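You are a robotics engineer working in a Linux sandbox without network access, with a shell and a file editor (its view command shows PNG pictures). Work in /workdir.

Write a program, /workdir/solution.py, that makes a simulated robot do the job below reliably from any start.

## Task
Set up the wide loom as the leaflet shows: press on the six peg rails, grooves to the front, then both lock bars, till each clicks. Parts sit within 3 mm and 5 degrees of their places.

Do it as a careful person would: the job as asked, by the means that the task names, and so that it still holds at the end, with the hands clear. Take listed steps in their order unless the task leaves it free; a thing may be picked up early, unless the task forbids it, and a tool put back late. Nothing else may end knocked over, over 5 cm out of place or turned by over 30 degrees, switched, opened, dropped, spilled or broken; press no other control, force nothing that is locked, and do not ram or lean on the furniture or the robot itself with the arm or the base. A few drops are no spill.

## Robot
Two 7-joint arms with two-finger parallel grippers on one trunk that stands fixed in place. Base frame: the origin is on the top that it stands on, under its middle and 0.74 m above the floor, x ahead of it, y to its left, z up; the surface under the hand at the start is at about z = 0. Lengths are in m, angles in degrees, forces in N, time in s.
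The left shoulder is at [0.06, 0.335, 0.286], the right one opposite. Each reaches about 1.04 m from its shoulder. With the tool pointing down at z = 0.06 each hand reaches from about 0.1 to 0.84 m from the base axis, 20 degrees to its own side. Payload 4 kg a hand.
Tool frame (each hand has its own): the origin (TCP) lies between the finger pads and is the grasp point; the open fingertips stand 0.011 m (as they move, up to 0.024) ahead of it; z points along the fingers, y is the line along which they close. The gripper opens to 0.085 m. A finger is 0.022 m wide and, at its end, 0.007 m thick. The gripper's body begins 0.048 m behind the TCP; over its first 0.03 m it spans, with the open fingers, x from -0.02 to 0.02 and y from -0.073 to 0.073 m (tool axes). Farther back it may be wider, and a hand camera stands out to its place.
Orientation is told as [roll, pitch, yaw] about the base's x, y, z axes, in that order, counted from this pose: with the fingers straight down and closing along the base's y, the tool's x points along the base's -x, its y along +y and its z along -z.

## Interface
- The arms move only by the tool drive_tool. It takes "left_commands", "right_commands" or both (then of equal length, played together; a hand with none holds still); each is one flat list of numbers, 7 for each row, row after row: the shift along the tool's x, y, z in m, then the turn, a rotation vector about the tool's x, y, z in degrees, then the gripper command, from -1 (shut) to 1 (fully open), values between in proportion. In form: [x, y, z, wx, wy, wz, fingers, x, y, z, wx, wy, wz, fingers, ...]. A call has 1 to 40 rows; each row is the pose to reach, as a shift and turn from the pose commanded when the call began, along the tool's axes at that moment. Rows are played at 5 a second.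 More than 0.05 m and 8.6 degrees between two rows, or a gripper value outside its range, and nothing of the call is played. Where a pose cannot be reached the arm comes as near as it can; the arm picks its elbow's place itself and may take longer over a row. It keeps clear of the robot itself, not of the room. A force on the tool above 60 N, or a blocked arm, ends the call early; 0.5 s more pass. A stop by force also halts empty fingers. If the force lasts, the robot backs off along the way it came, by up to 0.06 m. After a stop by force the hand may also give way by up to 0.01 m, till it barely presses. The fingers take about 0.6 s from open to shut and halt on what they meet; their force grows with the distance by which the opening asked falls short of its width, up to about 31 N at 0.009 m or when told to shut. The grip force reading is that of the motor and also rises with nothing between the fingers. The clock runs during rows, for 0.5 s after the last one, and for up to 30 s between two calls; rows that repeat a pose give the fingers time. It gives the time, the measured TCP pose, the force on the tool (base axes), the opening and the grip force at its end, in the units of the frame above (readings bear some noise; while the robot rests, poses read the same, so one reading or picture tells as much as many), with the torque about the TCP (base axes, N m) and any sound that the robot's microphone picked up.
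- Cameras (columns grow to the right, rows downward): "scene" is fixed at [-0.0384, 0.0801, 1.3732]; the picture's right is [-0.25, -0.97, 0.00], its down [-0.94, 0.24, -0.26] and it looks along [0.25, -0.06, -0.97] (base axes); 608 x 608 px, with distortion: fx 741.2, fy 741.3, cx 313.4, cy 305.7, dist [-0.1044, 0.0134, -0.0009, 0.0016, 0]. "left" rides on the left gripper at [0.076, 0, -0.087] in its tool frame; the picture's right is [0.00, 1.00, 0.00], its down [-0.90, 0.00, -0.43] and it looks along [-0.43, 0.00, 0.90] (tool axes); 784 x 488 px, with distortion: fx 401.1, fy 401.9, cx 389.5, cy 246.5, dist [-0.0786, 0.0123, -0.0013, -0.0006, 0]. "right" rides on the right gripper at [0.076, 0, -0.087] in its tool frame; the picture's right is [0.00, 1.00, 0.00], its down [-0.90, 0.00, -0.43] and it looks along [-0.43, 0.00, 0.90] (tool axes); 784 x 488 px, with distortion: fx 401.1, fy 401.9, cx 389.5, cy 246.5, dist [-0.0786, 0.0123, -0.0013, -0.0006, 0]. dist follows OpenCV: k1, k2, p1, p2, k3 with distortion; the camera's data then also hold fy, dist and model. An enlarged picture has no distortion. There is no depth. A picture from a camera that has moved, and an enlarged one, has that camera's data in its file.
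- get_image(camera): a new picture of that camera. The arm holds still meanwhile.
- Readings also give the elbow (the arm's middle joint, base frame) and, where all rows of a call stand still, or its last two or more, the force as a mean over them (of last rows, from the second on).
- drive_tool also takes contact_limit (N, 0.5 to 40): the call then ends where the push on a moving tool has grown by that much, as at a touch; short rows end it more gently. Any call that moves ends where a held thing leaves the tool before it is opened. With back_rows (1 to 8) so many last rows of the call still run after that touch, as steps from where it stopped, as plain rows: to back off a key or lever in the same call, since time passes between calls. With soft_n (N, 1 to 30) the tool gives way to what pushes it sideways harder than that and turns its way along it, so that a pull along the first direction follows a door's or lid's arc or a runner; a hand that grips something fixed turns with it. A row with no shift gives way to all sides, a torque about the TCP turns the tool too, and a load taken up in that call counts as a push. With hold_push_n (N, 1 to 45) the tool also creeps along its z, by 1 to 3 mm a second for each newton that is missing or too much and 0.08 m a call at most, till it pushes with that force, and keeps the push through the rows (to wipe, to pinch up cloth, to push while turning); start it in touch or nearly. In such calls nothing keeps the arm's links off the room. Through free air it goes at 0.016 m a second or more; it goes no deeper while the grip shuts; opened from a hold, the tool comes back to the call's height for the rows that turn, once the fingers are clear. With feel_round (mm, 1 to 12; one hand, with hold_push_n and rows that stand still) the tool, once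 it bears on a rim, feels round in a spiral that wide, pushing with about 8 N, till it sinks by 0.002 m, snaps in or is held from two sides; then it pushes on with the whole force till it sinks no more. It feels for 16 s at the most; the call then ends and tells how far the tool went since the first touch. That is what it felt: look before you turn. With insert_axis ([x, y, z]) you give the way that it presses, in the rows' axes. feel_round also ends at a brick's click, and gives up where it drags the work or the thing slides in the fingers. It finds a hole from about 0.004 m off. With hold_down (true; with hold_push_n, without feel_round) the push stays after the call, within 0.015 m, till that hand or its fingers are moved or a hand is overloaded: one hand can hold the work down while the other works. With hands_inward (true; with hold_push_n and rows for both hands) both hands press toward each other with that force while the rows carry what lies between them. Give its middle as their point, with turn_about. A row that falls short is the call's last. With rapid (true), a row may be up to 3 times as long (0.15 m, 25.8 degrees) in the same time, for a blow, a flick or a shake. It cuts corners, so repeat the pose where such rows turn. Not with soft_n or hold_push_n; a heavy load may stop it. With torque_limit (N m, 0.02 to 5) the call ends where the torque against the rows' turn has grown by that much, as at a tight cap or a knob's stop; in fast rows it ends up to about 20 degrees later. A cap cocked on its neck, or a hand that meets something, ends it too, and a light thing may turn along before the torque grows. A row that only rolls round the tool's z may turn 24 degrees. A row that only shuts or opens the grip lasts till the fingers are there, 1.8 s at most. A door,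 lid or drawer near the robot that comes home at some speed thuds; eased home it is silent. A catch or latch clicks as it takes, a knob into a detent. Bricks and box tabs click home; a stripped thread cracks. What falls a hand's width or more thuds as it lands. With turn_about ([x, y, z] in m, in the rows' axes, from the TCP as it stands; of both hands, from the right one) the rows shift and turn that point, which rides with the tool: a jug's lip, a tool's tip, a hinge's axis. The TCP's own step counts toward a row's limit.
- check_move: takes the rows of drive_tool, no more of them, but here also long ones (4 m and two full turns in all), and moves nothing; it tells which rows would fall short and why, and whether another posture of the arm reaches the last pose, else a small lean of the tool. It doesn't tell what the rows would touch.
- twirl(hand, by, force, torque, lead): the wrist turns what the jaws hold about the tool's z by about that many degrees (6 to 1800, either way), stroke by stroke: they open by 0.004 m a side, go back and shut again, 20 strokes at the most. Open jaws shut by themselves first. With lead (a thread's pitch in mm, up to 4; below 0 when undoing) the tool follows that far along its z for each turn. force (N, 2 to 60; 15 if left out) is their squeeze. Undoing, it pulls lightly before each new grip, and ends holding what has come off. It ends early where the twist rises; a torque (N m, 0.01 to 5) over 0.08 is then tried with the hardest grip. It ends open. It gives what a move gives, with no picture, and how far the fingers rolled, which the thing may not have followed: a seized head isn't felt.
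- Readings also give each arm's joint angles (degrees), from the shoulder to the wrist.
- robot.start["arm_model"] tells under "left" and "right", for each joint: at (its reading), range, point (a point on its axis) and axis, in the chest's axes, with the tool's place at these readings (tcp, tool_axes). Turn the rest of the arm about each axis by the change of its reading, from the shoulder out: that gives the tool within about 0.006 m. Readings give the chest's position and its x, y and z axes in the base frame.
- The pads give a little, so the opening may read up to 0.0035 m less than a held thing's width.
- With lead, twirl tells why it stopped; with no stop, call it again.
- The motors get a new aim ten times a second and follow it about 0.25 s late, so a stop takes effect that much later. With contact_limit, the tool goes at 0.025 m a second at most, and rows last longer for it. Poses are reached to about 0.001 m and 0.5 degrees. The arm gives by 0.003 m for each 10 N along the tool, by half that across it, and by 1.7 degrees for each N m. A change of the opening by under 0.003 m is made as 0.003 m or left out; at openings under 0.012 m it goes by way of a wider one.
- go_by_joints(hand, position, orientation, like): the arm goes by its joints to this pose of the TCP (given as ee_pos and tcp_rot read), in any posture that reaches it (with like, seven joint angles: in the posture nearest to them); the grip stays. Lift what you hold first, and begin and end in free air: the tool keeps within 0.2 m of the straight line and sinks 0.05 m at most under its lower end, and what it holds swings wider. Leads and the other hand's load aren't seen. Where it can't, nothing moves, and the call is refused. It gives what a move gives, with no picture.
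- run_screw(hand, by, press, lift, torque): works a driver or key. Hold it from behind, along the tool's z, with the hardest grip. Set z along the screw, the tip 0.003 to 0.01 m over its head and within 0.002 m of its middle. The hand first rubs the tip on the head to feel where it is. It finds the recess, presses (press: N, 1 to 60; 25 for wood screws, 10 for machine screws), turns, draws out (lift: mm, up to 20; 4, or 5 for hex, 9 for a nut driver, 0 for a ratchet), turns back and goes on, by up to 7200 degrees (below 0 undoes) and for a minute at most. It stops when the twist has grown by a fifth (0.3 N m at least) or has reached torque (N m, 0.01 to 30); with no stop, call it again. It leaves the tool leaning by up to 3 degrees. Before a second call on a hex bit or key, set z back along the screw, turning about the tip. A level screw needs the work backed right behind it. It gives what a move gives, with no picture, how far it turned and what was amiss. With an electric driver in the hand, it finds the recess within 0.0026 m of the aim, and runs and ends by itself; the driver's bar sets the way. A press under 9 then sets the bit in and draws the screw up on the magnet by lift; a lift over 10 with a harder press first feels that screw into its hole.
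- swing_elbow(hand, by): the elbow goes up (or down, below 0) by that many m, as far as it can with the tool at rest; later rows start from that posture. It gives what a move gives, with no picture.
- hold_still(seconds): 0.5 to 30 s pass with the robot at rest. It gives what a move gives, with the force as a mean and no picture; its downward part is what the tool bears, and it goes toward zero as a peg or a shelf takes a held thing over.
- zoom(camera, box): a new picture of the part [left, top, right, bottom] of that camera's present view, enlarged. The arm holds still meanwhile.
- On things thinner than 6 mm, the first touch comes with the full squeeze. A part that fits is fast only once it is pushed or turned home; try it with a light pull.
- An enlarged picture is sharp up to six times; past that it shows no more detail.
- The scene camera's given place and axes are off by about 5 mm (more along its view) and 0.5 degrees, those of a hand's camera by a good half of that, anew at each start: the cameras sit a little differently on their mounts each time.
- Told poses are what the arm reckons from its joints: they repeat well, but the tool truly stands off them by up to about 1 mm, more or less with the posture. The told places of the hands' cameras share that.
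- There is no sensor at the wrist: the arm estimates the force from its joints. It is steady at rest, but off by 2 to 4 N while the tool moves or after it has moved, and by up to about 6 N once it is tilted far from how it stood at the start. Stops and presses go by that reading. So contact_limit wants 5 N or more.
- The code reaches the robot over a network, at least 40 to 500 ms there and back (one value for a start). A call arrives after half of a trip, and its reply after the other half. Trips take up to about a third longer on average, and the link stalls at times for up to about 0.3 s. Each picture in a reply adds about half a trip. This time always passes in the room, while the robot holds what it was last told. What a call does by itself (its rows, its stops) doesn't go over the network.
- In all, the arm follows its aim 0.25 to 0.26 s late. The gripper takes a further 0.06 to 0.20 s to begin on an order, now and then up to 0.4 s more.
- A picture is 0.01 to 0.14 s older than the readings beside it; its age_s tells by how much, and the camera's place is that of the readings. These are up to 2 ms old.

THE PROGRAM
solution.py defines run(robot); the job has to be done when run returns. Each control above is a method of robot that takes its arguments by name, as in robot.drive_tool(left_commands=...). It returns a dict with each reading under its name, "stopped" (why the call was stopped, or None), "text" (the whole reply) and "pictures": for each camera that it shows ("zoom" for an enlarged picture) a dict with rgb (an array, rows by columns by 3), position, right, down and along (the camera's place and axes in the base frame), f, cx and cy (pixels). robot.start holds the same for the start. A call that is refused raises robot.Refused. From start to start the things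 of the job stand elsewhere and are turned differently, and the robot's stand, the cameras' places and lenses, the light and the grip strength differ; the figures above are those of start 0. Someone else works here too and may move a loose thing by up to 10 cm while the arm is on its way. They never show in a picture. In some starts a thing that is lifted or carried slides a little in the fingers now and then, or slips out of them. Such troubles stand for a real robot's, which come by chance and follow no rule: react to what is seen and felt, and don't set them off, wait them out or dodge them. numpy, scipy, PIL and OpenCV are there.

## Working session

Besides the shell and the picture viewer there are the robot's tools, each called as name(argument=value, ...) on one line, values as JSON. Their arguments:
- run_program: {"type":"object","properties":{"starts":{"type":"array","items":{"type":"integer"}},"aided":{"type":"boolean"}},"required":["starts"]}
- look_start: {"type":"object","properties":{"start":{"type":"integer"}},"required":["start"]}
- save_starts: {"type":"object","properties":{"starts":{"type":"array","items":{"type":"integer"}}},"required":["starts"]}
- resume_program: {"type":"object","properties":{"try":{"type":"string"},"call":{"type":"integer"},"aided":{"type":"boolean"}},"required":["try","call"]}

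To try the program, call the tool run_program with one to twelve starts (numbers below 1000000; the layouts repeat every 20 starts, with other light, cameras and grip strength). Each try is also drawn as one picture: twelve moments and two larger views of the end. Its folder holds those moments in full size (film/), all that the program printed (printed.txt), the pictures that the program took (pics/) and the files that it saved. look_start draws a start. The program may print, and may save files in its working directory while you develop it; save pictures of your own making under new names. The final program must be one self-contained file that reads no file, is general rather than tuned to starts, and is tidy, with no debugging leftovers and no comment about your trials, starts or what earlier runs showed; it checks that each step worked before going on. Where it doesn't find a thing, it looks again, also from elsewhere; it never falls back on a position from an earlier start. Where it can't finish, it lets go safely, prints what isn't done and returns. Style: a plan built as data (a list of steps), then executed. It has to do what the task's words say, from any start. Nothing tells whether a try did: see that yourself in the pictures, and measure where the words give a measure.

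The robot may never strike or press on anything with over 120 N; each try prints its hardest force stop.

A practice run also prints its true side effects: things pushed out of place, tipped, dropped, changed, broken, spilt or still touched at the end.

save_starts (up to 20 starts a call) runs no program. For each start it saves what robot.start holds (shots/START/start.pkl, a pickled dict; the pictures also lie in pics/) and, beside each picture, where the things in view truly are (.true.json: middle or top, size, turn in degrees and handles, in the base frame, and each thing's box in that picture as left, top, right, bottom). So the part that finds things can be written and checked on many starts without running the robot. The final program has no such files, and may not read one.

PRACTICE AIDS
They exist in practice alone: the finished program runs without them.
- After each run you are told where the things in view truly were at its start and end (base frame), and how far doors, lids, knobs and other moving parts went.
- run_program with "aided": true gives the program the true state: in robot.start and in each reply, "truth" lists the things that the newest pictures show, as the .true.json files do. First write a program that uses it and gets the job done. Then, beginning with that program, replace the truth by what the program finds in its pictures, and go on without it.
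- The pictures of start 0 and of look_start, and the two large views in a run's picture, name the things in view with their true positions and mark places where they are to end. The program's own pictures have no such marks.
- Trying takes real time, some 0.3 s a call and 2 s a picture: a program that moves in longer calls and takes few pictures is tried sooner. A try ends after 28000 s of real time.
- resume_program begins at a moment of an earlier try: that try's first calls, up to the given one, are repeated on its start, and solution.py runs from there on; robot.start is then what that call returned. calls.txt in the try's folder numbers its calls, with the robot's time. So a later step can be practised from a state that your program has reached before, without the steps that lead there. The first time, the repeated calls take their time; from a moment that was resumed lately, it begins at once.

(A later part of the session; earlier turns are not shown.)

run_program(starts=[400,401,402,403,404,405,406,407,408,409])

```text
start 400: the program ran to its end; ended at 596 s after 310 calls; force stops 0; side effects: none; picture: runs/037_start400/film.png
truly, at the start (base frame, m): wide loom plate middle [0.286, -0.018, 0.017], turned -95.0 degrees; pink peg rail middle [0.308, 0.177, 0.019], turned -93.0 degrees; blue peg rail middle [0.316, 0.307, 0.019], turned -93.0 degrees; pink peg rail middle [0.33, -0.293, 0.014], turned -100.0 degrees; blue peg rail middle [0.312, 0.242, 0.019], turned -93.0 degrees; pink peg rail middle [0.33, -0.215, 0.019], turned -91.0 degrees; blue peg rail middle [0.327, -0.345, 0.019], turned -91.0 degrees; purple lock bar middle [0.445, 0.234, 0.021], turned -93.0 degrees; purple lock bar middle [0.462, -0.283, 0.021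], turned -91.0 degrees; left rail board middle [0.34, 0.24, 0.004], turned -93.0 degrees; right rail board middle [0.357, -0.281, 0.004], turned -91.0 degrees; wide loom leaflet middle [0.606, -0.05, 0.133], turned -91.0 degrees; yellow tie-dyed t-shirt middle [0.306, 0.521, 0.034], its own corners (two of the hem, then the upper outer ends) [[0.385, 0.529, 0.002], [0.314, 0.518, 0.001], [0.257, 0.619, 0.001], [0.36, 0.445, 0.001]], the middle of its top edge [0.218, 0.545, 0.008], 20% lying open
truly, at the end (base frame, m): wide loom plate middle [0.287, -0.018, 0.017], turned -94.0 degrees; pink peg rail middle [0.293, 0.057, 0.027], turned -94.0 degrees; blue peg rail middle [0.291, 0.027, 0.027], turned -95.0 degrees; pink peg rail middle [0.284, -0.062, 0.027], turned -94.0 degrees; blue peg rail middle [0.286, -0.032, 0.027], turned -94.0 degrees; pink peg rail middle [0.288, -0.003, 0.027], turned -95.0 degrees; blue peg rail middle [0.281, -0.092, 0.027], turned -94.0 degrees; purple lock bar middle [0.204, -0.011, 0.033], turned -94.0 degrees; purple lock bar middle [0.37, -0.024, 0.033], turned -94.0 degrees; yellow tie-dyed t-shirt middle [0.306, 0.521, 0.034], its own corners (two of the hem, then the upper outer ends) [[0.385, 0.529, 0.002], [0.314, 0.518, 0.001], [0.257, 0.619, 0.001], [0.36, 0.445, 0.001]], the middle of its top edge [0.218, 0.545, 0.008], 20% lying open; right rail board middle [0.357, -0.281, 0.004], turned -91.0 degrees
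pink rail in lane 1: clicked home
pink rail in lane 3: clicked home
standing up a pink part
pink rail in lane 5: clicked home
blue rail in lane 2: clicked home
blue rail in lane 4: clicked home
blue rail in lane 6: clicked home
front lock bar: clicked home
back lock bar: clicked home
pink rail in lane 1: in place (0.0 mm, 0.2 degrees off)
blue rail in lane 2: in place (0.2 mm, 0.2 degrees off)
pink rail in lane 3: in place (0.1 mm, 0.1 degrees off)
blue rail in lane 4: in place (0.2 mm, 0.5 degrees off)
pink rail in lane 5: in place (0.1 mm, 0.1 degrees off)
blue rail in lane 6: in place (0.1 mm, 0.2 degrees off)
front lock bar: in place (0.3 mm, 0.1 degrees off)
back lock bar: in place (0.1 mm, 0.6 degrees off)
The loom is set up.

start 401: the program ran to its end; ended at 787 s after 381 calls; force stops 0; side effects: none; picture: runs/037_start401/film.png
truly, at the start (base frame, m): wide loom plate middle [0.228, 0.022, 0.017], turned -93.0 degrees; pink peg rail middle [0.242, 0.227, 0.019], turned -101.0 degrees; blue peg rail middle [0.267, 0.355, 0.019], turned -101.0 degrees; pink peg rail middle [0.282, -0.264, 0.019], turned -85.0 degrees; blue peg rail middle [0.254, 0.291, 0.019], turned -101.0 degrees; pink peg rail middle [0.276, -0.199, 0.019], turned -85.0 degrees; blue peg rail middle [0.287, -0.329, 0.019], turned -85.0 degrees; purple lock bar middle [0.385, 0.266, 0.021], turned -101.0 degrees; purple lock bar middle [0.414, -0.253, 0.021], turned -85.0 degrees; wide loom leaflet middle [0.567, 0.0, 0.133], turned -91.0 degrees; left rail board middle [0.282, 0.286, 0.004], turned -101.0 degrees; right rail board middle [0.31, -0.262, 0.004], turned -85.0 degrees; yellow tie-dyed t-shirt middle [0.256, 0.571, 0.034], its own corners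 (two of the hem, then the upper outer ends) [[0.336, 0.579, 0.002], [0.264, 0.568, 0.001], [0.207, 0.669, 0.001], [0.311, 0.495, 0.001]], the middle of its top edge [0.168, 0.595, 0.008], 20% lying open
truly, at the end (base frame, m): wide loom plate middle [0.229, 0.022, 0.017], turned -93.0 degrees; pink peg rail middle [0.233, 0.097, 0.027], turned -93.0 degrees; blue peg rail middle [0.231, 0.067, 0.027], turned -93.0 degrees; pink peg rail middle [0.227, -0.023, 0.027], turned -93.0 degrees; blue peg rail middle [0.228, 0.007, 0.027], turned -93.0 degrees; pink peg rail middle [0.23, 0.037, 0.027], turned -93.0 degrees; blue peg rail middle [0.225, -0.053, 0.027], turned -93.0 degrees; purple lock bar middle [0.146, 0.026, 0.033], turned 87.0 degrees; purple lock bar middle [0.312, 0.017, 0.033], turned -93.0 degrees; yellow tie-dyed t-shirt middle [0.256, 0.571, 0.034], its own corners (two of the hem, then the upper outer ends) [[0.336, 0.579, 0.002], [0.264, 0.568, 0.001], [0.207, 0.669, 0.001], [0.311, 0.495, 0.001]], the middle of its top edge [0.168, 0.595, 0.008], 20% lying open; right rail board middle [0.31, -0.262, 0.004], turned -85.0 degrees; left rail board middle [0.282, 0.286, 0.004], turned -101.0 degrees
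pink rail in lane 1: clicked home
press on the pink rail in lane 3: the pink part slipped out of the fingers
standing up a pink part
pink rail in lane 3: clicked home
pink rail in lane 5: clicked home
blue rail in lane 2: clicked home
blue rail in lane 4: clicked home
press on the blue rail in lane 6: the blue part slipped out of the fingers
standing up a blue part
blue rail in lane 6: clicked home
front lock bar: clicked home
back lock bar: clicked home
pink rail in lane 1: in place (0.1 mm, 0.0 degrees off)
blue rail in lane 2: in place (0.3 mm, 0.4 degrees off)
pink rail in lane 3: in place (0.1 mm, 0.1 degrees off)
blue rail in lane 4: in place (0.3 mm, 0.4 degrees off)
pink rail in lane 5: in place (0.1 mm, 0.2 degrees off)
blue rail in lane 6: in place (0.1 mm, 0.2 degrees off)
front lock bar: in place (0.3 mm, 0.6 degrees off)
back lock bar: in place (0.2 mm, 0.5 degrees off)
The loom is set up.

start 402: the program ran to its end; ended at 572 s after 312 calls; force stops 0; side effects: none; picture: runs/037_start402/film.png
truly, at the start (base frame, m): wide loom plate middle [0.292, -0.021, 0.017], turned -82.0 degrees; pink peg rail middle [0.318, 0.175, 0.019], turned -87.0 degrees; blue peg rail middle [0.311, 0.305, 0.019], turned -87.0 degrees; pink peg rail middle [0.319, -0.284, 0.019], turned -89.0 degrees; blue peg rail middle [0.315, 0.24, 0.019], turned -87.0 degrees; pink peg rail middle [0.317, -0.219, 0.019], turned -89.0 degrees; blue peg rail middle [0.307, -0.341, 0.014], turned 91.0 degrees; purple lock bar middle [0.448, 0.247, 0.021], turned -87.0 degrees; purple lock bar middle [0.452, -0.281, 0.021], turned -89.0 degrees; left rail board middle [0.343, 0.242, 0.004], turned -87.0 degrees; wide loom leaflet middle [0.61, 0.009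, 0.133], turned -93.0 degrees; right rail board middle [0.347, -0.283, 0.004], turned -89.0 degrees; yellow tie-dyed t-shirt middle [0.306, 0.521, 0.034], its own corners (two of the hem, then the upper outer ends) [[0.385, 0.529, 0.002], [0.314, 0.518, 0.001], [0.257, 0.619, 0.001], [0.36, 0.445, 0.001]], the middle of its top edge [0.218, 0.545, 0.008], 20% lying open
truly, at the end (base frame, m): wide loom plate middle [0.293, -0.02, 0.017], turned -82.0 degrees; pink peg rail middle [0.283, 0.054, 0.027], turned -83.0 degrees; blue peg rail middle [0.287, 0.024, 0.027], turned -82.0 degrees; pink peg rail middle [0.299, -0.065, 0.027], turned -82.0 degrees; blue peg rail middle [0.295, -0.035, 0.027], turned -82.0 degrees; pink peg rail middle [0.291, -0.006, 0.027], turned -82.0 degrees; blue peg rail middle [0.303, -0.095, 0.027], turned -82.0 degrees; purple lock bar middle [0.375, -0.009, 0.033], turned -82.0 degrees; purple lock bar middle [0.21, -0.032, 0.033], turned -82.0 degrees; yellow tie-dyed t-shirt middle [0.306, 0.521, 0.034], its own corners (two of the hem, then the upper outer ends) [[0.385, 0.529, 0.002], [0.314, 0.518, 0.001], [0.257, 0.619, 0.001], [0.36, 0.445, 0.001]], the middle of its top edge [0.218, 0.545, 0.008], 20% lying open; right rail board middle [0.347, -0.283, 0.004], turned -89.0 degrees
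pink rail in lane 1: clicked home
pink rail in lane 3: clicked home
pink rail in lane 5: clicked home
blue rail in lane 2: clicked home
blue rail in lane 4: clicked home
standing up a blue part
blue rail in lane 6: clicked home
front lock bar: clicked home
back lock bar: clicked home
pink rail in lane 1: in place (0.2 mm, 0.4 degrees off)
blue rail in lane 2: in place (0.2 mm, 0.1 degrees off)
pink rail in lane 3: in place (0.2 mm, 0.2 degrees off)
blue rail in lane 4: in place (0.1 mm, 0.3 degrees off)
pink rail in lane 5: in place (0.2 mm, 0.2 degrees off)
blue rail in lane 6: in place (0.1 mm, 0.1 degrees off)
front lock bar: in place (0.2 mm, 0.6 degrees off)
back lock bar: in place (0.1 mm, 0.7 degrees off)
The loom is set up.

start 403: the program ran to its end; ended at 602 s after 296 calls; force stops 0; side effects: none; picture: runs/037_start403/film.png
truly, at the start (base frame, m): wide loom plate middle [0.274, 0.019, 0.017], turned -96.0 degrees; pink peg rail middle [0.267, 0.208, 0.019], turned -88.0 degrees; blue peg rail middle [0.263, 0.338, 0.019], turned -88.0 degrees; pink peg rail middle [0.274, -0.25, 0.019], turned -90.0 degrees; blue peg rail middle [0.265, 0.273, 0.019], turned -88.0 degrees; pink peg rail middle [0.274, -0.185, 0.019], turned -90.0 degrees; blue peg rail middle [0.274, -0.315, 0.019], turned -90.0 degrees; purple lock bar middle [0.398, 0.277, 0.021], turned -88.0 degrees; purple lock bar middle [0.407, -0.25, 0.021], turned -90.0 degrees; wide loom leaflet middle [0.557, 0.061, 0.133], turned -90.0 degrees; left rail board middle [0.293, 0.274, 0.004], turned -88.0 degrees; right rail board middle [0.302, -0.25, 0.004], turned -90.0 degrees
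truly, at the end (base frame, m): wide loom plate middle [0.275, 0.019, 0.017], turned -96.0 degrees; pink peg rail middle [0.283, 0.093, 0.027], turned -96.0 degrees; blue peg rail middle [0.28, 0.063, 0.027], turned -96.0 degrees; pink peg rail middle [0.27, -0.026, 0.027], turned -96.0 degrees; blue peg rail middle [0.273, 0.004, 0.027], turned -96.0 degrees; pink peg rail middle [0.276, 0.034, 0.027], turned -96.0 degrees; blue peg rail middle [0.266, -0.056, 0.027], turned -96.0 degrees; purple lock bar middle [0.192, 0.028, 0.033], turned -96.0 degrees; purple lock bar middle [0.357, 0.009, 0.033], turned -96.0 degrees; yellow tie-dyed t-shirt middle [0.256, 0.571, 0.034], its own corners (two of the hem, then the upper outer ends) [[0.336, 0.579, 0.002], [0.264, 0.568, 0.001], [0.207, 0.669, 0.001], [0.311, 0.495, 0.001]], the middle of its top edge [0.168, 0.595, 0.008], 20% lying open; right rail board middle [0.302, -0.25, 0.004], turned -90.0 degrees
pink rail in lane 1: clicked home
pink rail in lane 3: clicked home
pink rail in lane 5: clicked home
blue rail in lane 2: clicked home
blue rail in lane 4: clicked home
blue rail in lane 6: clicked home
front lock bar: clicked home
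back lock bar: clicked home
pink rail in lane 1: in place (0.1 mm, 0.1 degrees off)
blue rail in lane 2: in place (0.2 mm, 0.1 degrees off)
pink rail in lane 3: in place (0.2 mm, 0.1 degrees off)
blue rail in lane 4: in place (0.2 mm, 0.5 degrees off)
pink rail in lane 5: in place (0.1 mm, 0.1 degrees off)
blue rail in lane 6: in place (0.1 mm, 0.3 degrees off)
front lock bar: in place (0.2 mm, 0.3 degrees off)
back lock bar: in place (0.2 mm, 0.5 degrees off)
The loom is set up.

start 404: the program ran to its end; ended at 618 s after 321 calls; force stops 0; side effects: none; picture: runs/037_start404/film.png
truly, at the start (base frame, m): wide loom plate middle [0.24, 0.076, 0.017], turned -101.0 degrees; pink peg rail middle [0.257, 0.275, 0.019], turned -89.0 degrees; blue peg rail middle [0.254, 0.405, 0.019], turned -89.0 degrees; pink peg rail middle [0.275, -0.225, 0.019], turned -93.0 degrees; blue peg rail middle [0.262, 0.327, 0.014], turned -102.0 degrees; pink peg rail middle [0.265, -0.156, 0.014], turned 88.0 degrees; blue peg rail middle [0.272, -0.29, 0.019], turned -93.0 degrees; purple lock bar middle [0.388, 0.343, 0.021], turned -89.0 degrees; purple lock bar middle [0.408, -0.231, 0.021], turned -93.0 degrees; wide loom leaflet middle [0.565, 0.064, 0.133], turned -89.0 degrees; right rail board middle [0.303, -0.226, 0.004], turned -93.0 degrees; left rail board middle [0.283, 0.341, 0.004], turned -89.0 degrees; yellow tie-dyed t-shirt middle [0.256, 0.621, 0.034], its own corners (two of the hem, then the upper outer ends) [[0.335, 0.629, 0.002], [0.264, 0.618, 0.001], [0.207, 0.719, 0.001], [0.31, 0.545, 0.001]], the middle of its top edge [0.168, 0.645, 0.008], 20% lying open
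truly, at the end (base frame, m): wide loom plate middle [0.241, 0.077, 0.017], turned -101.0 degrees; pink peg rail middle [0.255, 0.15, 0.027], turned -101.0 degrees; blue peg rail middle [0.25, 0.121, 0.027], turned -101.0 degrees; pink peg rail middle [0.233, 0.032, 0.027], turned -101.0 degrees; blue peg rail middle [0.239, 0.062, 0.027], turned -101.0 degrees; pink peg rail middle [0.244, 0.091, 0.027], turned -101.0 degrees; blue peg rail middle [0.227, 0.003, 0.027], turned -101.0 degrees; purple lock bar middle [0.323, 0.061, 0.033], turned 79.0 degrees; purple lock bar middle [0.16, 0.092, 0.033], turned -101.0 degrees; yellow tie-dyed t-shirt middle [0.256, 0.621, 0.034], its own corners (two of the hem, then the upper outer ends) [[0.335, 0.629, 0.002], [0.264, 0.618, 0.001], [0.207, 0.719, 0.001], [0.31, 0.545, 0.001]], the middle of its top edge [0.168, 0.645, 0.008], 20% lying open; right rail board middle [0.303, -0.226, 0.004], turned -93.0 degrees; left rail board middle [0.283, 0.341, 0.004], turned -89.0 degrees
pink rail in lane 1: clicked home
standing up a pink part
pink rail in lane 3: clicked home
pink rail in lane 5: clicked home
blue rail in lane 2: clicked home
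standing up a blue part
blue rail in lane 4: clicked home
blue rail in lane 6: clicked home
front lock bar: clicked home
back lock bar: clicked home
pink rail in lane 1: in place (0.2 mm, 0.4 degrees off)
blue rail in lane 2: in place (0.2 mm, 0.2 degrees off)
pink rail in lane 3: in place (0.1 mm, 0.3 degrees off)
blue rail in lane 4: in place (0.1 mm, 0.2 degrees off)
pink rail in lane 5: in place (0.2 mm, 0.3 degrees off)
blue rail in lane 6: in place (0.4 mm, 0.3 degrees off)
front lock bar: in place (0.2 mm, 0.3 degrees off)
back lock bar: in place (0.1 mm, 0.2 degrees off)
The loom is set up.

start 405: the program ran to its end; ended at 534 s after 289 calls; force stops 0; side effects: none; picture: runs/037_start405/film.png
truly, at the start (base frame, m): wide loom plate middle [0.267, 0.176, 0.017], turned -93.0 degrees; pink peg rail middle [0.263, 0.377, 0.019], turned -83.0 degrees; blue peg rail middle [0.248, 0.506, 0.019], turned -83.0 degrees; pink peg rail middle [0.279, -0.074, 0.019], turned -90.0 degrees; blue peg rail middle [0.256, 0.442, 0.019], turned -83.0 degrees; pink peg rail middle [0.279, -0.009, 0.019], turned -90.0 degrees; blue peg rail middle [0.278, -0.139, 0.019], turned -90.0 degrees; purple lock bar middle [0.388, 0.458, 0.021], turned -83.0 degrees; purple lock bar middle [0.412, -0.075, 0.021], turned -90.0 degrees; right rail board middle [0.307, -0.074, 0.004], turned -90.0 degrees; left rail board middle [0.283, 0.445, 0.004], turned -83.0 degrees; yellow tie-dyed t-shirt middle [0.256, 0.721, 0.034], its own corners (two of the hem, then the upper outer ends) [[0.335, 0.729, 0.002], [0.264, 0.718, 0.001], [0.207, 0.819, 0.001], [0.31, 0.645, 0.001]], the middle of its top edge [0.168, 0.745, 0.008], 20% lying open;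 wide loom leaflet middle [0.558, 0.253, 0.133], turned -88.0 degrees
truly, at the end (base frame, m): wide loom plate middle [0.268, 0.177, 0.017], turned -93.0 degrees; pink peg rail middle [0.266, 0.132, 0.027], turned -93.0 degrees; blue peg rail middle [0.27, 0.222, 0.027], turned -93.0 degrees; pink peg rail middle [0.269, 0.192, 0.027], turned -93.0 degrees; blue peg rail middle [0.267, 0.162, 0.027], turned -93.0 degrees; pink peg rail middle [0.271, 0.252, 0.027], turned -93.0 degrees; blue peg rail middle [0.264, 0.102, 0.027], turned -93.0 degrees; purple lock bar middle [0.351, 0.173, 0.033], turned 87.0 degrees; purple lock bar middle [0.185, 0.18, 0.033], turned -93.0 degrees; yellow tie-dyed t-shirt middle [0.256, 0.721, 0.034], its own corners (two of the hem, then the upper outer ends) [[0.335, 0.729, 0.002], [0.264, 0.718, 0.001], [0.207, 0.819, 0.001], [0.31, 0.645, 0.001]], the middle of its top edge [0.168, 0.745, 0.008], 20% lying open; left rail board middle [0.283, 0.445, 0.004], turned -83.0 degrees; right rail board middle [0.307, -0.074, 0.004], turned -90.0 degrees
pink rail in lane 1: clicked home
pink rail in lane 3: clicked home
pink rail in lane 5: clicked home
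blue rail in lane 2: clicked home
blue rail in lane 4: clicked home
blue rail in lane 6: clicked home
press on the front lock bar: a purple part is not under the hand as expected
press on the front lock bar: a purple part is no longer to be seen where it was
front lock bar: clicked home
back lock bar: clicked home
pink rail in lane 1: in place (0.5 mm, 0.5 degrees off)
blue rail in lane 2: in place (0.5 mm, 0.2 degrees off)
pink rail in lane 3: in place (0.3 mm, 0.4 degrees off)
blue rail in lane 4: in place (0.4 mm, 0.4 degrees off)
pink rail in lane 5: in place (0.2 mm, 0.2 degrees off)
blue rail in lane 6: in place (0.1 mm, 0.4 degrees off)
front lock bar: in place (0.5 mm, 0.2 degrees off)
back lock bar: in place (0.2 mm, 0.2 degrees off)
The loom is set up.

start 406: the program ran to its end; ended at 529 s after 282 calls; force stops 0; side effects: none; picture: runs/037_start406/film.png
truly, at the start (base frame, m): wide loom plate middle [0.297, 0.219, 0.017], turned -2.0 degrees; pink peg rail middle [0.304, 0.4, 0.019], turned -83.0 degrees; blue peg rail middle [0.289, 0.529, 0.019], turned -83.0 degrees; pink peg rail middle [0.327, -0.023, 0.019], turned -85.0 degrees; blue peg rail middle [0.296, 0.464, 0.019], turned -83.0 degrees; pink peg rail middle [0.322, 0.041, 0.019], turned -85.0 degrees; blue peg rail middle [0.332, -0.088, 0.019], turned -85.0 degrees; purple lock bar middle [0.428, 0.48, 0.021], turned -83.0 degrees; purple lock bar middle [0.459, -0.013, 0.021], turned -85.0 degrees; wide loom leaflet middle [0.62, 0.225, 0.133], turned -90.0 degrees; left rail board middle [0.324, 0.468, 0.004], turned -83.0 degrees; right rail board middle [0.355, -0.021, 0.004], turned -85.0 degrees; yellow tie-dyed t-shirt middle [0.306, 0.771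, 0.034], its own corners (two of the hem, then the upper outer ends) [[0.386, 0.779, 0.002], [0.314, 0.768, 0.001], [0.257, 0.869, 0.001], [0.361, 0.695, 0.001]], the middle of its top edge [0.218, 0.795, 0.008], 20% lying open
truly, at the end (base frame, m): wide loom plate middle [0.297, 0.219, 0.017], turned -2.0 degrees; pink peg rail middle [0.342, 0.218, 0.027], turned -2.0 degrees; blue peg rail middle [0.312, 0.219, 0.027], turned -2.0 degrees; pink peg rail middle [0.282, 0.219, 0.027], turned -2.0 degrees; blue peg rail middle [0.372, 0.217, 0.027], turned -2.0 degrees; pink peg rail middle [0.222, 0.221, 0.027], turned -2.0 degrees; blue peg rail middle [0.252, 0.22, 0.027], turned -2.0 degrees; purple lock bar middle [0.3, 0.302, 0.033], turned 178.0 degrees; purple lock bar middle [0.294, 0.136, 0.033], turned -2.0 degrees; yellow tie-dyed t-shirt middle [0.306, 0.771, 0.034], its own corners (two of the hem, then the upper outer ends) [[0.386, 0.779, 0.002], [0.314, 0.768, 0.001], [0.257, 0.869, 0.001], [0.361, 0.695, 0.001]], the middle of its top edge [0.218, 0.795, 0.008], 20% lying open; left rail board middle [0.324, 0.468, 0.004], turned -83.0 degrees; right rail board middle [0.355, -0.021, 0.004], turned -85.0 degrees
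pink rail in lane 1: clicked home
pink rail in lane 3: clicked home
pink rail in lane 5: clicked home
blue rail in lane 2: clicked home
blue rail in lane 4: clicked home
blue rail in lane 6: clicked home
front lock bar: clicked home
back lock bar: clicked home
pink rail in lane 1: in place (0.2 mm, 0.4 degrees off)
blue rail in lane 2: in place (0.3 mm, 0.2 degrees off)
pink rail in lane 3: in place (0.3 mm, 0.2 degrees off)
blue rail in lane 4: in place (0.3 mm, 0.1 degrees off)
pink rail in lane 5: in place (0.2 mm, 0.2 degrees off)
blue rail in lane 6: in place (0.3 mm, 0.2 degrees off)
front lock bar: in place (0.4 mm, 0.2 degrees off)
back lock bar: in place (0.3 mm, 0.8 degrees off)
The loom is set up.

start 407: the program ran to its end; ended at 519 s after 274 calls; force stops 0; side effects: none; picture: runs/037_start407/film.png
truly, at the start (base frame, m): wide loom plate middle [0.296, 0.082, 0.017], turned -94.0 degrees; pink peg rail middle [0.292, 0.272, 0.019], turned -95.0 degrees; blue peg rail middle [0.303, 0.402, 0.019], turned -95.0 degrees; pink peg rail middle [0.317, -0.18, 0.019], turned -90.0 degrees; blue peg rail middle [0.297, 0.337, 0.019], turned -95.0 degrees; pink peg rail middle [0.317, -0.115, 0.019], turned -90.0 degrees; blue peg rail middle [0.317, -0.245, 0.019], turned -90.0 degrees; purple lock bar middle [0.43, 0.325, 0.021], turned -95.0 degrees; purple lock bar middle [0.45, -0.18, 0.021], turned -90.0 degrees; wide loom leaflet middle [0.605, 0.143, 0.133], turned -91.0 degrees; left rail board middle [0.325, 0.334, 0.004], turned -95.0 degrees; right rail board middle [0.345, -0.18, 0.004], turned -90.0 degrees; yellow tie-dyed t-shirt middle [0.306, 0.621, 0.034], its own corners (two of the hem, then the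 upper outer ends) [[0.386, 0.629, 0.002], [0.314, 0.618, 0.001], [0.257, 0.719, 0.001], [0.361, 0.545, 0.001]], the middle of its top edge [0.218, 0.645, 0.008], 20% lying open
truly, at the end (base frame, m): wide loom plate middle [0.297, 0.082, 0.017], turned -94.0 degrees; pink peg rail middle [0.302, 0.157, 0.027], turned -93.0 degrees; blue peg rail middle [0.3, 0.127, 0.027], turned -93.0 degrees; pink peg rail middle [0.294, 0.037, 0.027], turned -94.0 degrees; blue peg rail middle [0.296, 0.067, 0.027], turned -93.0 degrees; pink peg rail middle [0.298, 0.097, 0.027], turned -94.0 degrees; blue peg rail middle [0.292, 0.008, 0.027], turned -94.0 degrees; purple lock bar middle [0.214, 0.088, 0.033], turned 86.0 degrees; purple lock bar middle [0.38, 0.077, 0.033], turned -94.0 degrees; yellow tie-dyed t-shirt middle [0.306, 0.621, 0.034], its own corners (two of the hem, then the upper outer ends) [[0.386, 0.629, 0.002], [0.314, 0.618, 0.001], [0.257, 0.719, 0.001], [0.361, 0.545, 0.001]], the middle of its top edge [0.218, 0.645, 0.008], 20% lying open; right rail board middle [0.345, -0.18, 0.004], turned -90.0 degrees; left rail board middle [0.325, 0.334, 0.004], turned -95.0 degrees
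pink rail in lane 1: clicked home
pink rail in lane 3: clicked home
pink rail in lane 5: clicked home
blue rail in lane 2: clicked home
blue rail in lane 4: clicked home
blue rail in lane 6: clicked home
front lock bar: clicked home
back lock bar: clicked home
pink rail in lane 1: in place (0.1 mm, 0.1 degrees off)
blue rail in lane 2: in place (0.1 mm, 0.2 degrees off)
pink rail in lane 3: in place (0.1 mm, 0.2 degrees off)
blue rail in lane 4: in place (0.2 mm, 0.3 degrees off)
pink rail in lane 5: in place (0.3 mm, 0.3 degrees off)
blue rail in lane 6: in place (0.1 mm, 0.3 degrees off)
front lock bar: in place (0.3 mm, 0.1 degrees off)
back lock bar: in place (0.2 mm, 0.3 degrees off)
The loom is set up.

start 408: the program ran to its end; ended at 513 s after 266 calls; force stops 0; side effects: none; picture: runs/037_start408/film.png
truly, at the start (base frame, m): wide loom plate middle [0.312, 0.176, 0.017], turned -92.0 degrees; pink peg rail middle [0.25, 0.358, 0.019], turned -92.0 degrees; blue peg rail middle [0.254, 0.488, 0.019], turned -92.0 degrees; pink peg rail middle [0.278, -0.123, 0.019], turned -84.0 degrees; blue peg rail middle [0.252, 0.423, 0.019], turned -92.0 degrees; pink peg rail middle [0.271, -0.058, 0.019], turned -84.0 degrees; blue peg rail middle [0.286, -0.188, 0.019], turned -84.0 degrees; purple lock bar middle [0.385, 0.419, 0.021], turned -92.0 degrees; purple lock bar middle [0.41, -0.108, 0.021], turned -84.0 degrees; yellow tie-dyed t-shirt middle [0.256, 0.721, 0.034], its own corners (two of the hem, then the upper outer ends) [[0.335, 0.729, 0.002], [0.264, 0.718, 0.001], [0.207, 0.819, 0.001], [0.31, 0.645, 0.001]], the middle of its top edge [0.168, 0.745, 0.008], 20% lying open; wide loom leaflet middle [0.57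, 0.175, 0.133], turned -90.0 degrees; left rail board middle [0.28, 0.422, 0.004], turned -92.0 degrees; right rail board middle [0.306, -0.12, 0.004], turned -84.0 degrees
truly, at the end (base frame, m): wide loom plate middle [0.312, 0.177, 0.017], turned -92.0 degrees; pink peg rail middle [0.314, 0.252, 0.027], turned -92.0 degrees; blue peg rail middle [0.314, 0.222, 0.027], turned -91.0 degrees; pink peg rail middle [0.311, 0.132, 0.027], turned -92.0 degrees; blue peg rail middle [0.312, 0.162, 0.027], turned -91.0 degrees; pink peg rail middle [0.313, 0.192, 0.027], turned -92.0 degrees; blue peg rail middle [0.31, 0.102, 0.027], turned -92.0 degrees; purple lock bar middle [0.395, 0.174, 0.033], turned 88.0 degrees; purple lock bar middle [0.229, 0.179, 0.033], turned -92.0 degrees; yellow tie-dyed t-shirt middle [0.256, 0.721, 0.034], its own corners (two of the hem, then the upper outer ends) [[0.335, 0.729, 0.002], [0.264, 0.718, 0.001], [0.207, 0.819, 0.001], [0.31, 0.645, 0.001]], the middle of its top edge [0.168, 0.745, 0.008], 20% lying open; right rail board middle [0.306, -0.12, 0.004], turned -84.0 degrees; left rail board middle [0.28, 0.422, 0.004], turned -92.0 degrees
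pink rail in lane 1: clicked home
pink rail in lane 3: clicked home
pink rail in lane 5: clicked home
blue rail in lane 2: clicked home
blue rail in lane 4: clicked home
blue rail in lane 6: clicked home
front lock bar: clicked home
back lock bar: clicked home
pink rail in lane 1: in place (0.4 mm, 0.4 degrees off)
blue rail in lane 2: in place (0.2 mm, 0.1 degrees off)
pink rail in lane 3: in place (0.4 mm, 0.4 degrees off)
blue rail in lane 4: in place (0.1 mm, 0.3 degrees off)
pink rail in lane 5: in place (0.2 mm, 0.2 degrees off)
blue rail in lane 6: in place (0.2 mm, 0.2 degrees off)
front lock bar: in place (0.3 mm, 0.9 degrees off)
back lock bar: in place (0.2 mm, 0.6 degrees off)
The loom is set up.

start 409: the program ran to its end; ended at 641 s after 341 calls; force stops 0; side effects: none; picture: runs/037_start409/film.png
truly, at the start (base frame, m): wide loom plate middle [0.287, 0.024, 0.017], turned -94.0 degrees; pink peg rail middle [0.269, 0.215, 0.019], turned -85.0 degrees; blue peg rail middle [0.259, 0.357, 0.014], turned -35.0 degrees; pink peg rail middle [0.277, -0.262, 0.019], turned -88.0 degrees; blue peg rail middle [0.263, 0.28, 0.019], turned -85.0 degrees; pink peg rail middle [0.274, -0.197, 0.019], turned -88.0 degrees; blue peg rail middle [0.279, -0.327, 0.019], turned -88.0 degrees; purple lock bar middle [0.395, 0.292, 0.021], turned -85.0 degrees; purple lock bar middle [0.41, -0.258, 0.021], turned -88.0 degrees; wide loom leaflet middle [0.572, 0.024, 0.133], turned -90.0 degrees; left rail board middle [0.291, 0.283, 0.004], turned -85.0 degrees; right rail board middle [0.305, -0.261, 0.004], turned -88.0 degrees
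truly, at the end (base frame, m): wide loom plate middle [0.288, 0.025, 0.017], turned -94.0 degrees; pink peg rail middle [0.294, 0.1, 0.027], turned -94.0 degrees; blue peg rail middle [0.292, 0.07, 0.027], turned -94.0 degrees; pink peg rail middle [0.285, -0.02, 0.027], turned -94.0 degrees; blue peg rail middle [0.287, 0.01, 0.027], turned -94.0 degrees; pink peg rail middle [0.289, 0.04, 0.027], turned -94.0 degrees; blue peg rail middle [0.283, -0.05, 0.027], turned -94.0 degrees; purple lock bar middle [0.206, 0.031, 0.033], turned -94.0 degrees; purple lock bar middle [0.371, 0.019, 0.033], turned -94.0 degrees; yellow tie-dyed t-shirt middle [0.256, 0.571, 0.034], its own corners (two of the hem, then the upper outer ends) [[0.335, 0.579, 0.002], [0.264, 0.568, 0.001], [0.207, 0.669, 0.001], [0.31, 0.495, 0.001]], the middle of its top edge [0.168, 0.595, 0.008], 20% lying open; right rail board middle [0.305, -0.261, 0.004], turned -88.0 degrees
press on the pink rail in lane 1: a pink part is not under the hand as expected
press on the pink rail in lane 1: a pink part is no longer to be seen where it was
pink rail in lane 1: clicked home
pink rail in lane 3: clicked home
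pink rail in lane 5: clicked home
standing up a blue part
blue rail in lane 2: clicked home
blue rail in lane 4: clicked home
blue rail in lane 6: clicked home
front lock bar: clicked home
back lock bar: clicked home
pink rail in lane 1: in place (0.1 mm, 0.1 degrees off)
blue rail in lane 2: in place (0.1 mm, 0.1 degrees off)
pink rail in lane 3: in place (0.1 mm, 0.1 degrees off)
blue rail in lane 4: in place (0.3 mm, 0.2 degrees off)
pink rail in lane 5: in place (0.2 mm, 0.1 degrees off)
blue rail in lane 6: in place (0.1 mm, 0.1 degrees off)
front lock bar: in place (0.1 mm, 0.3 degrees off)
back lock bar: in place (0.3 mm, 0.5 degrees off)
The loom is set up.
```

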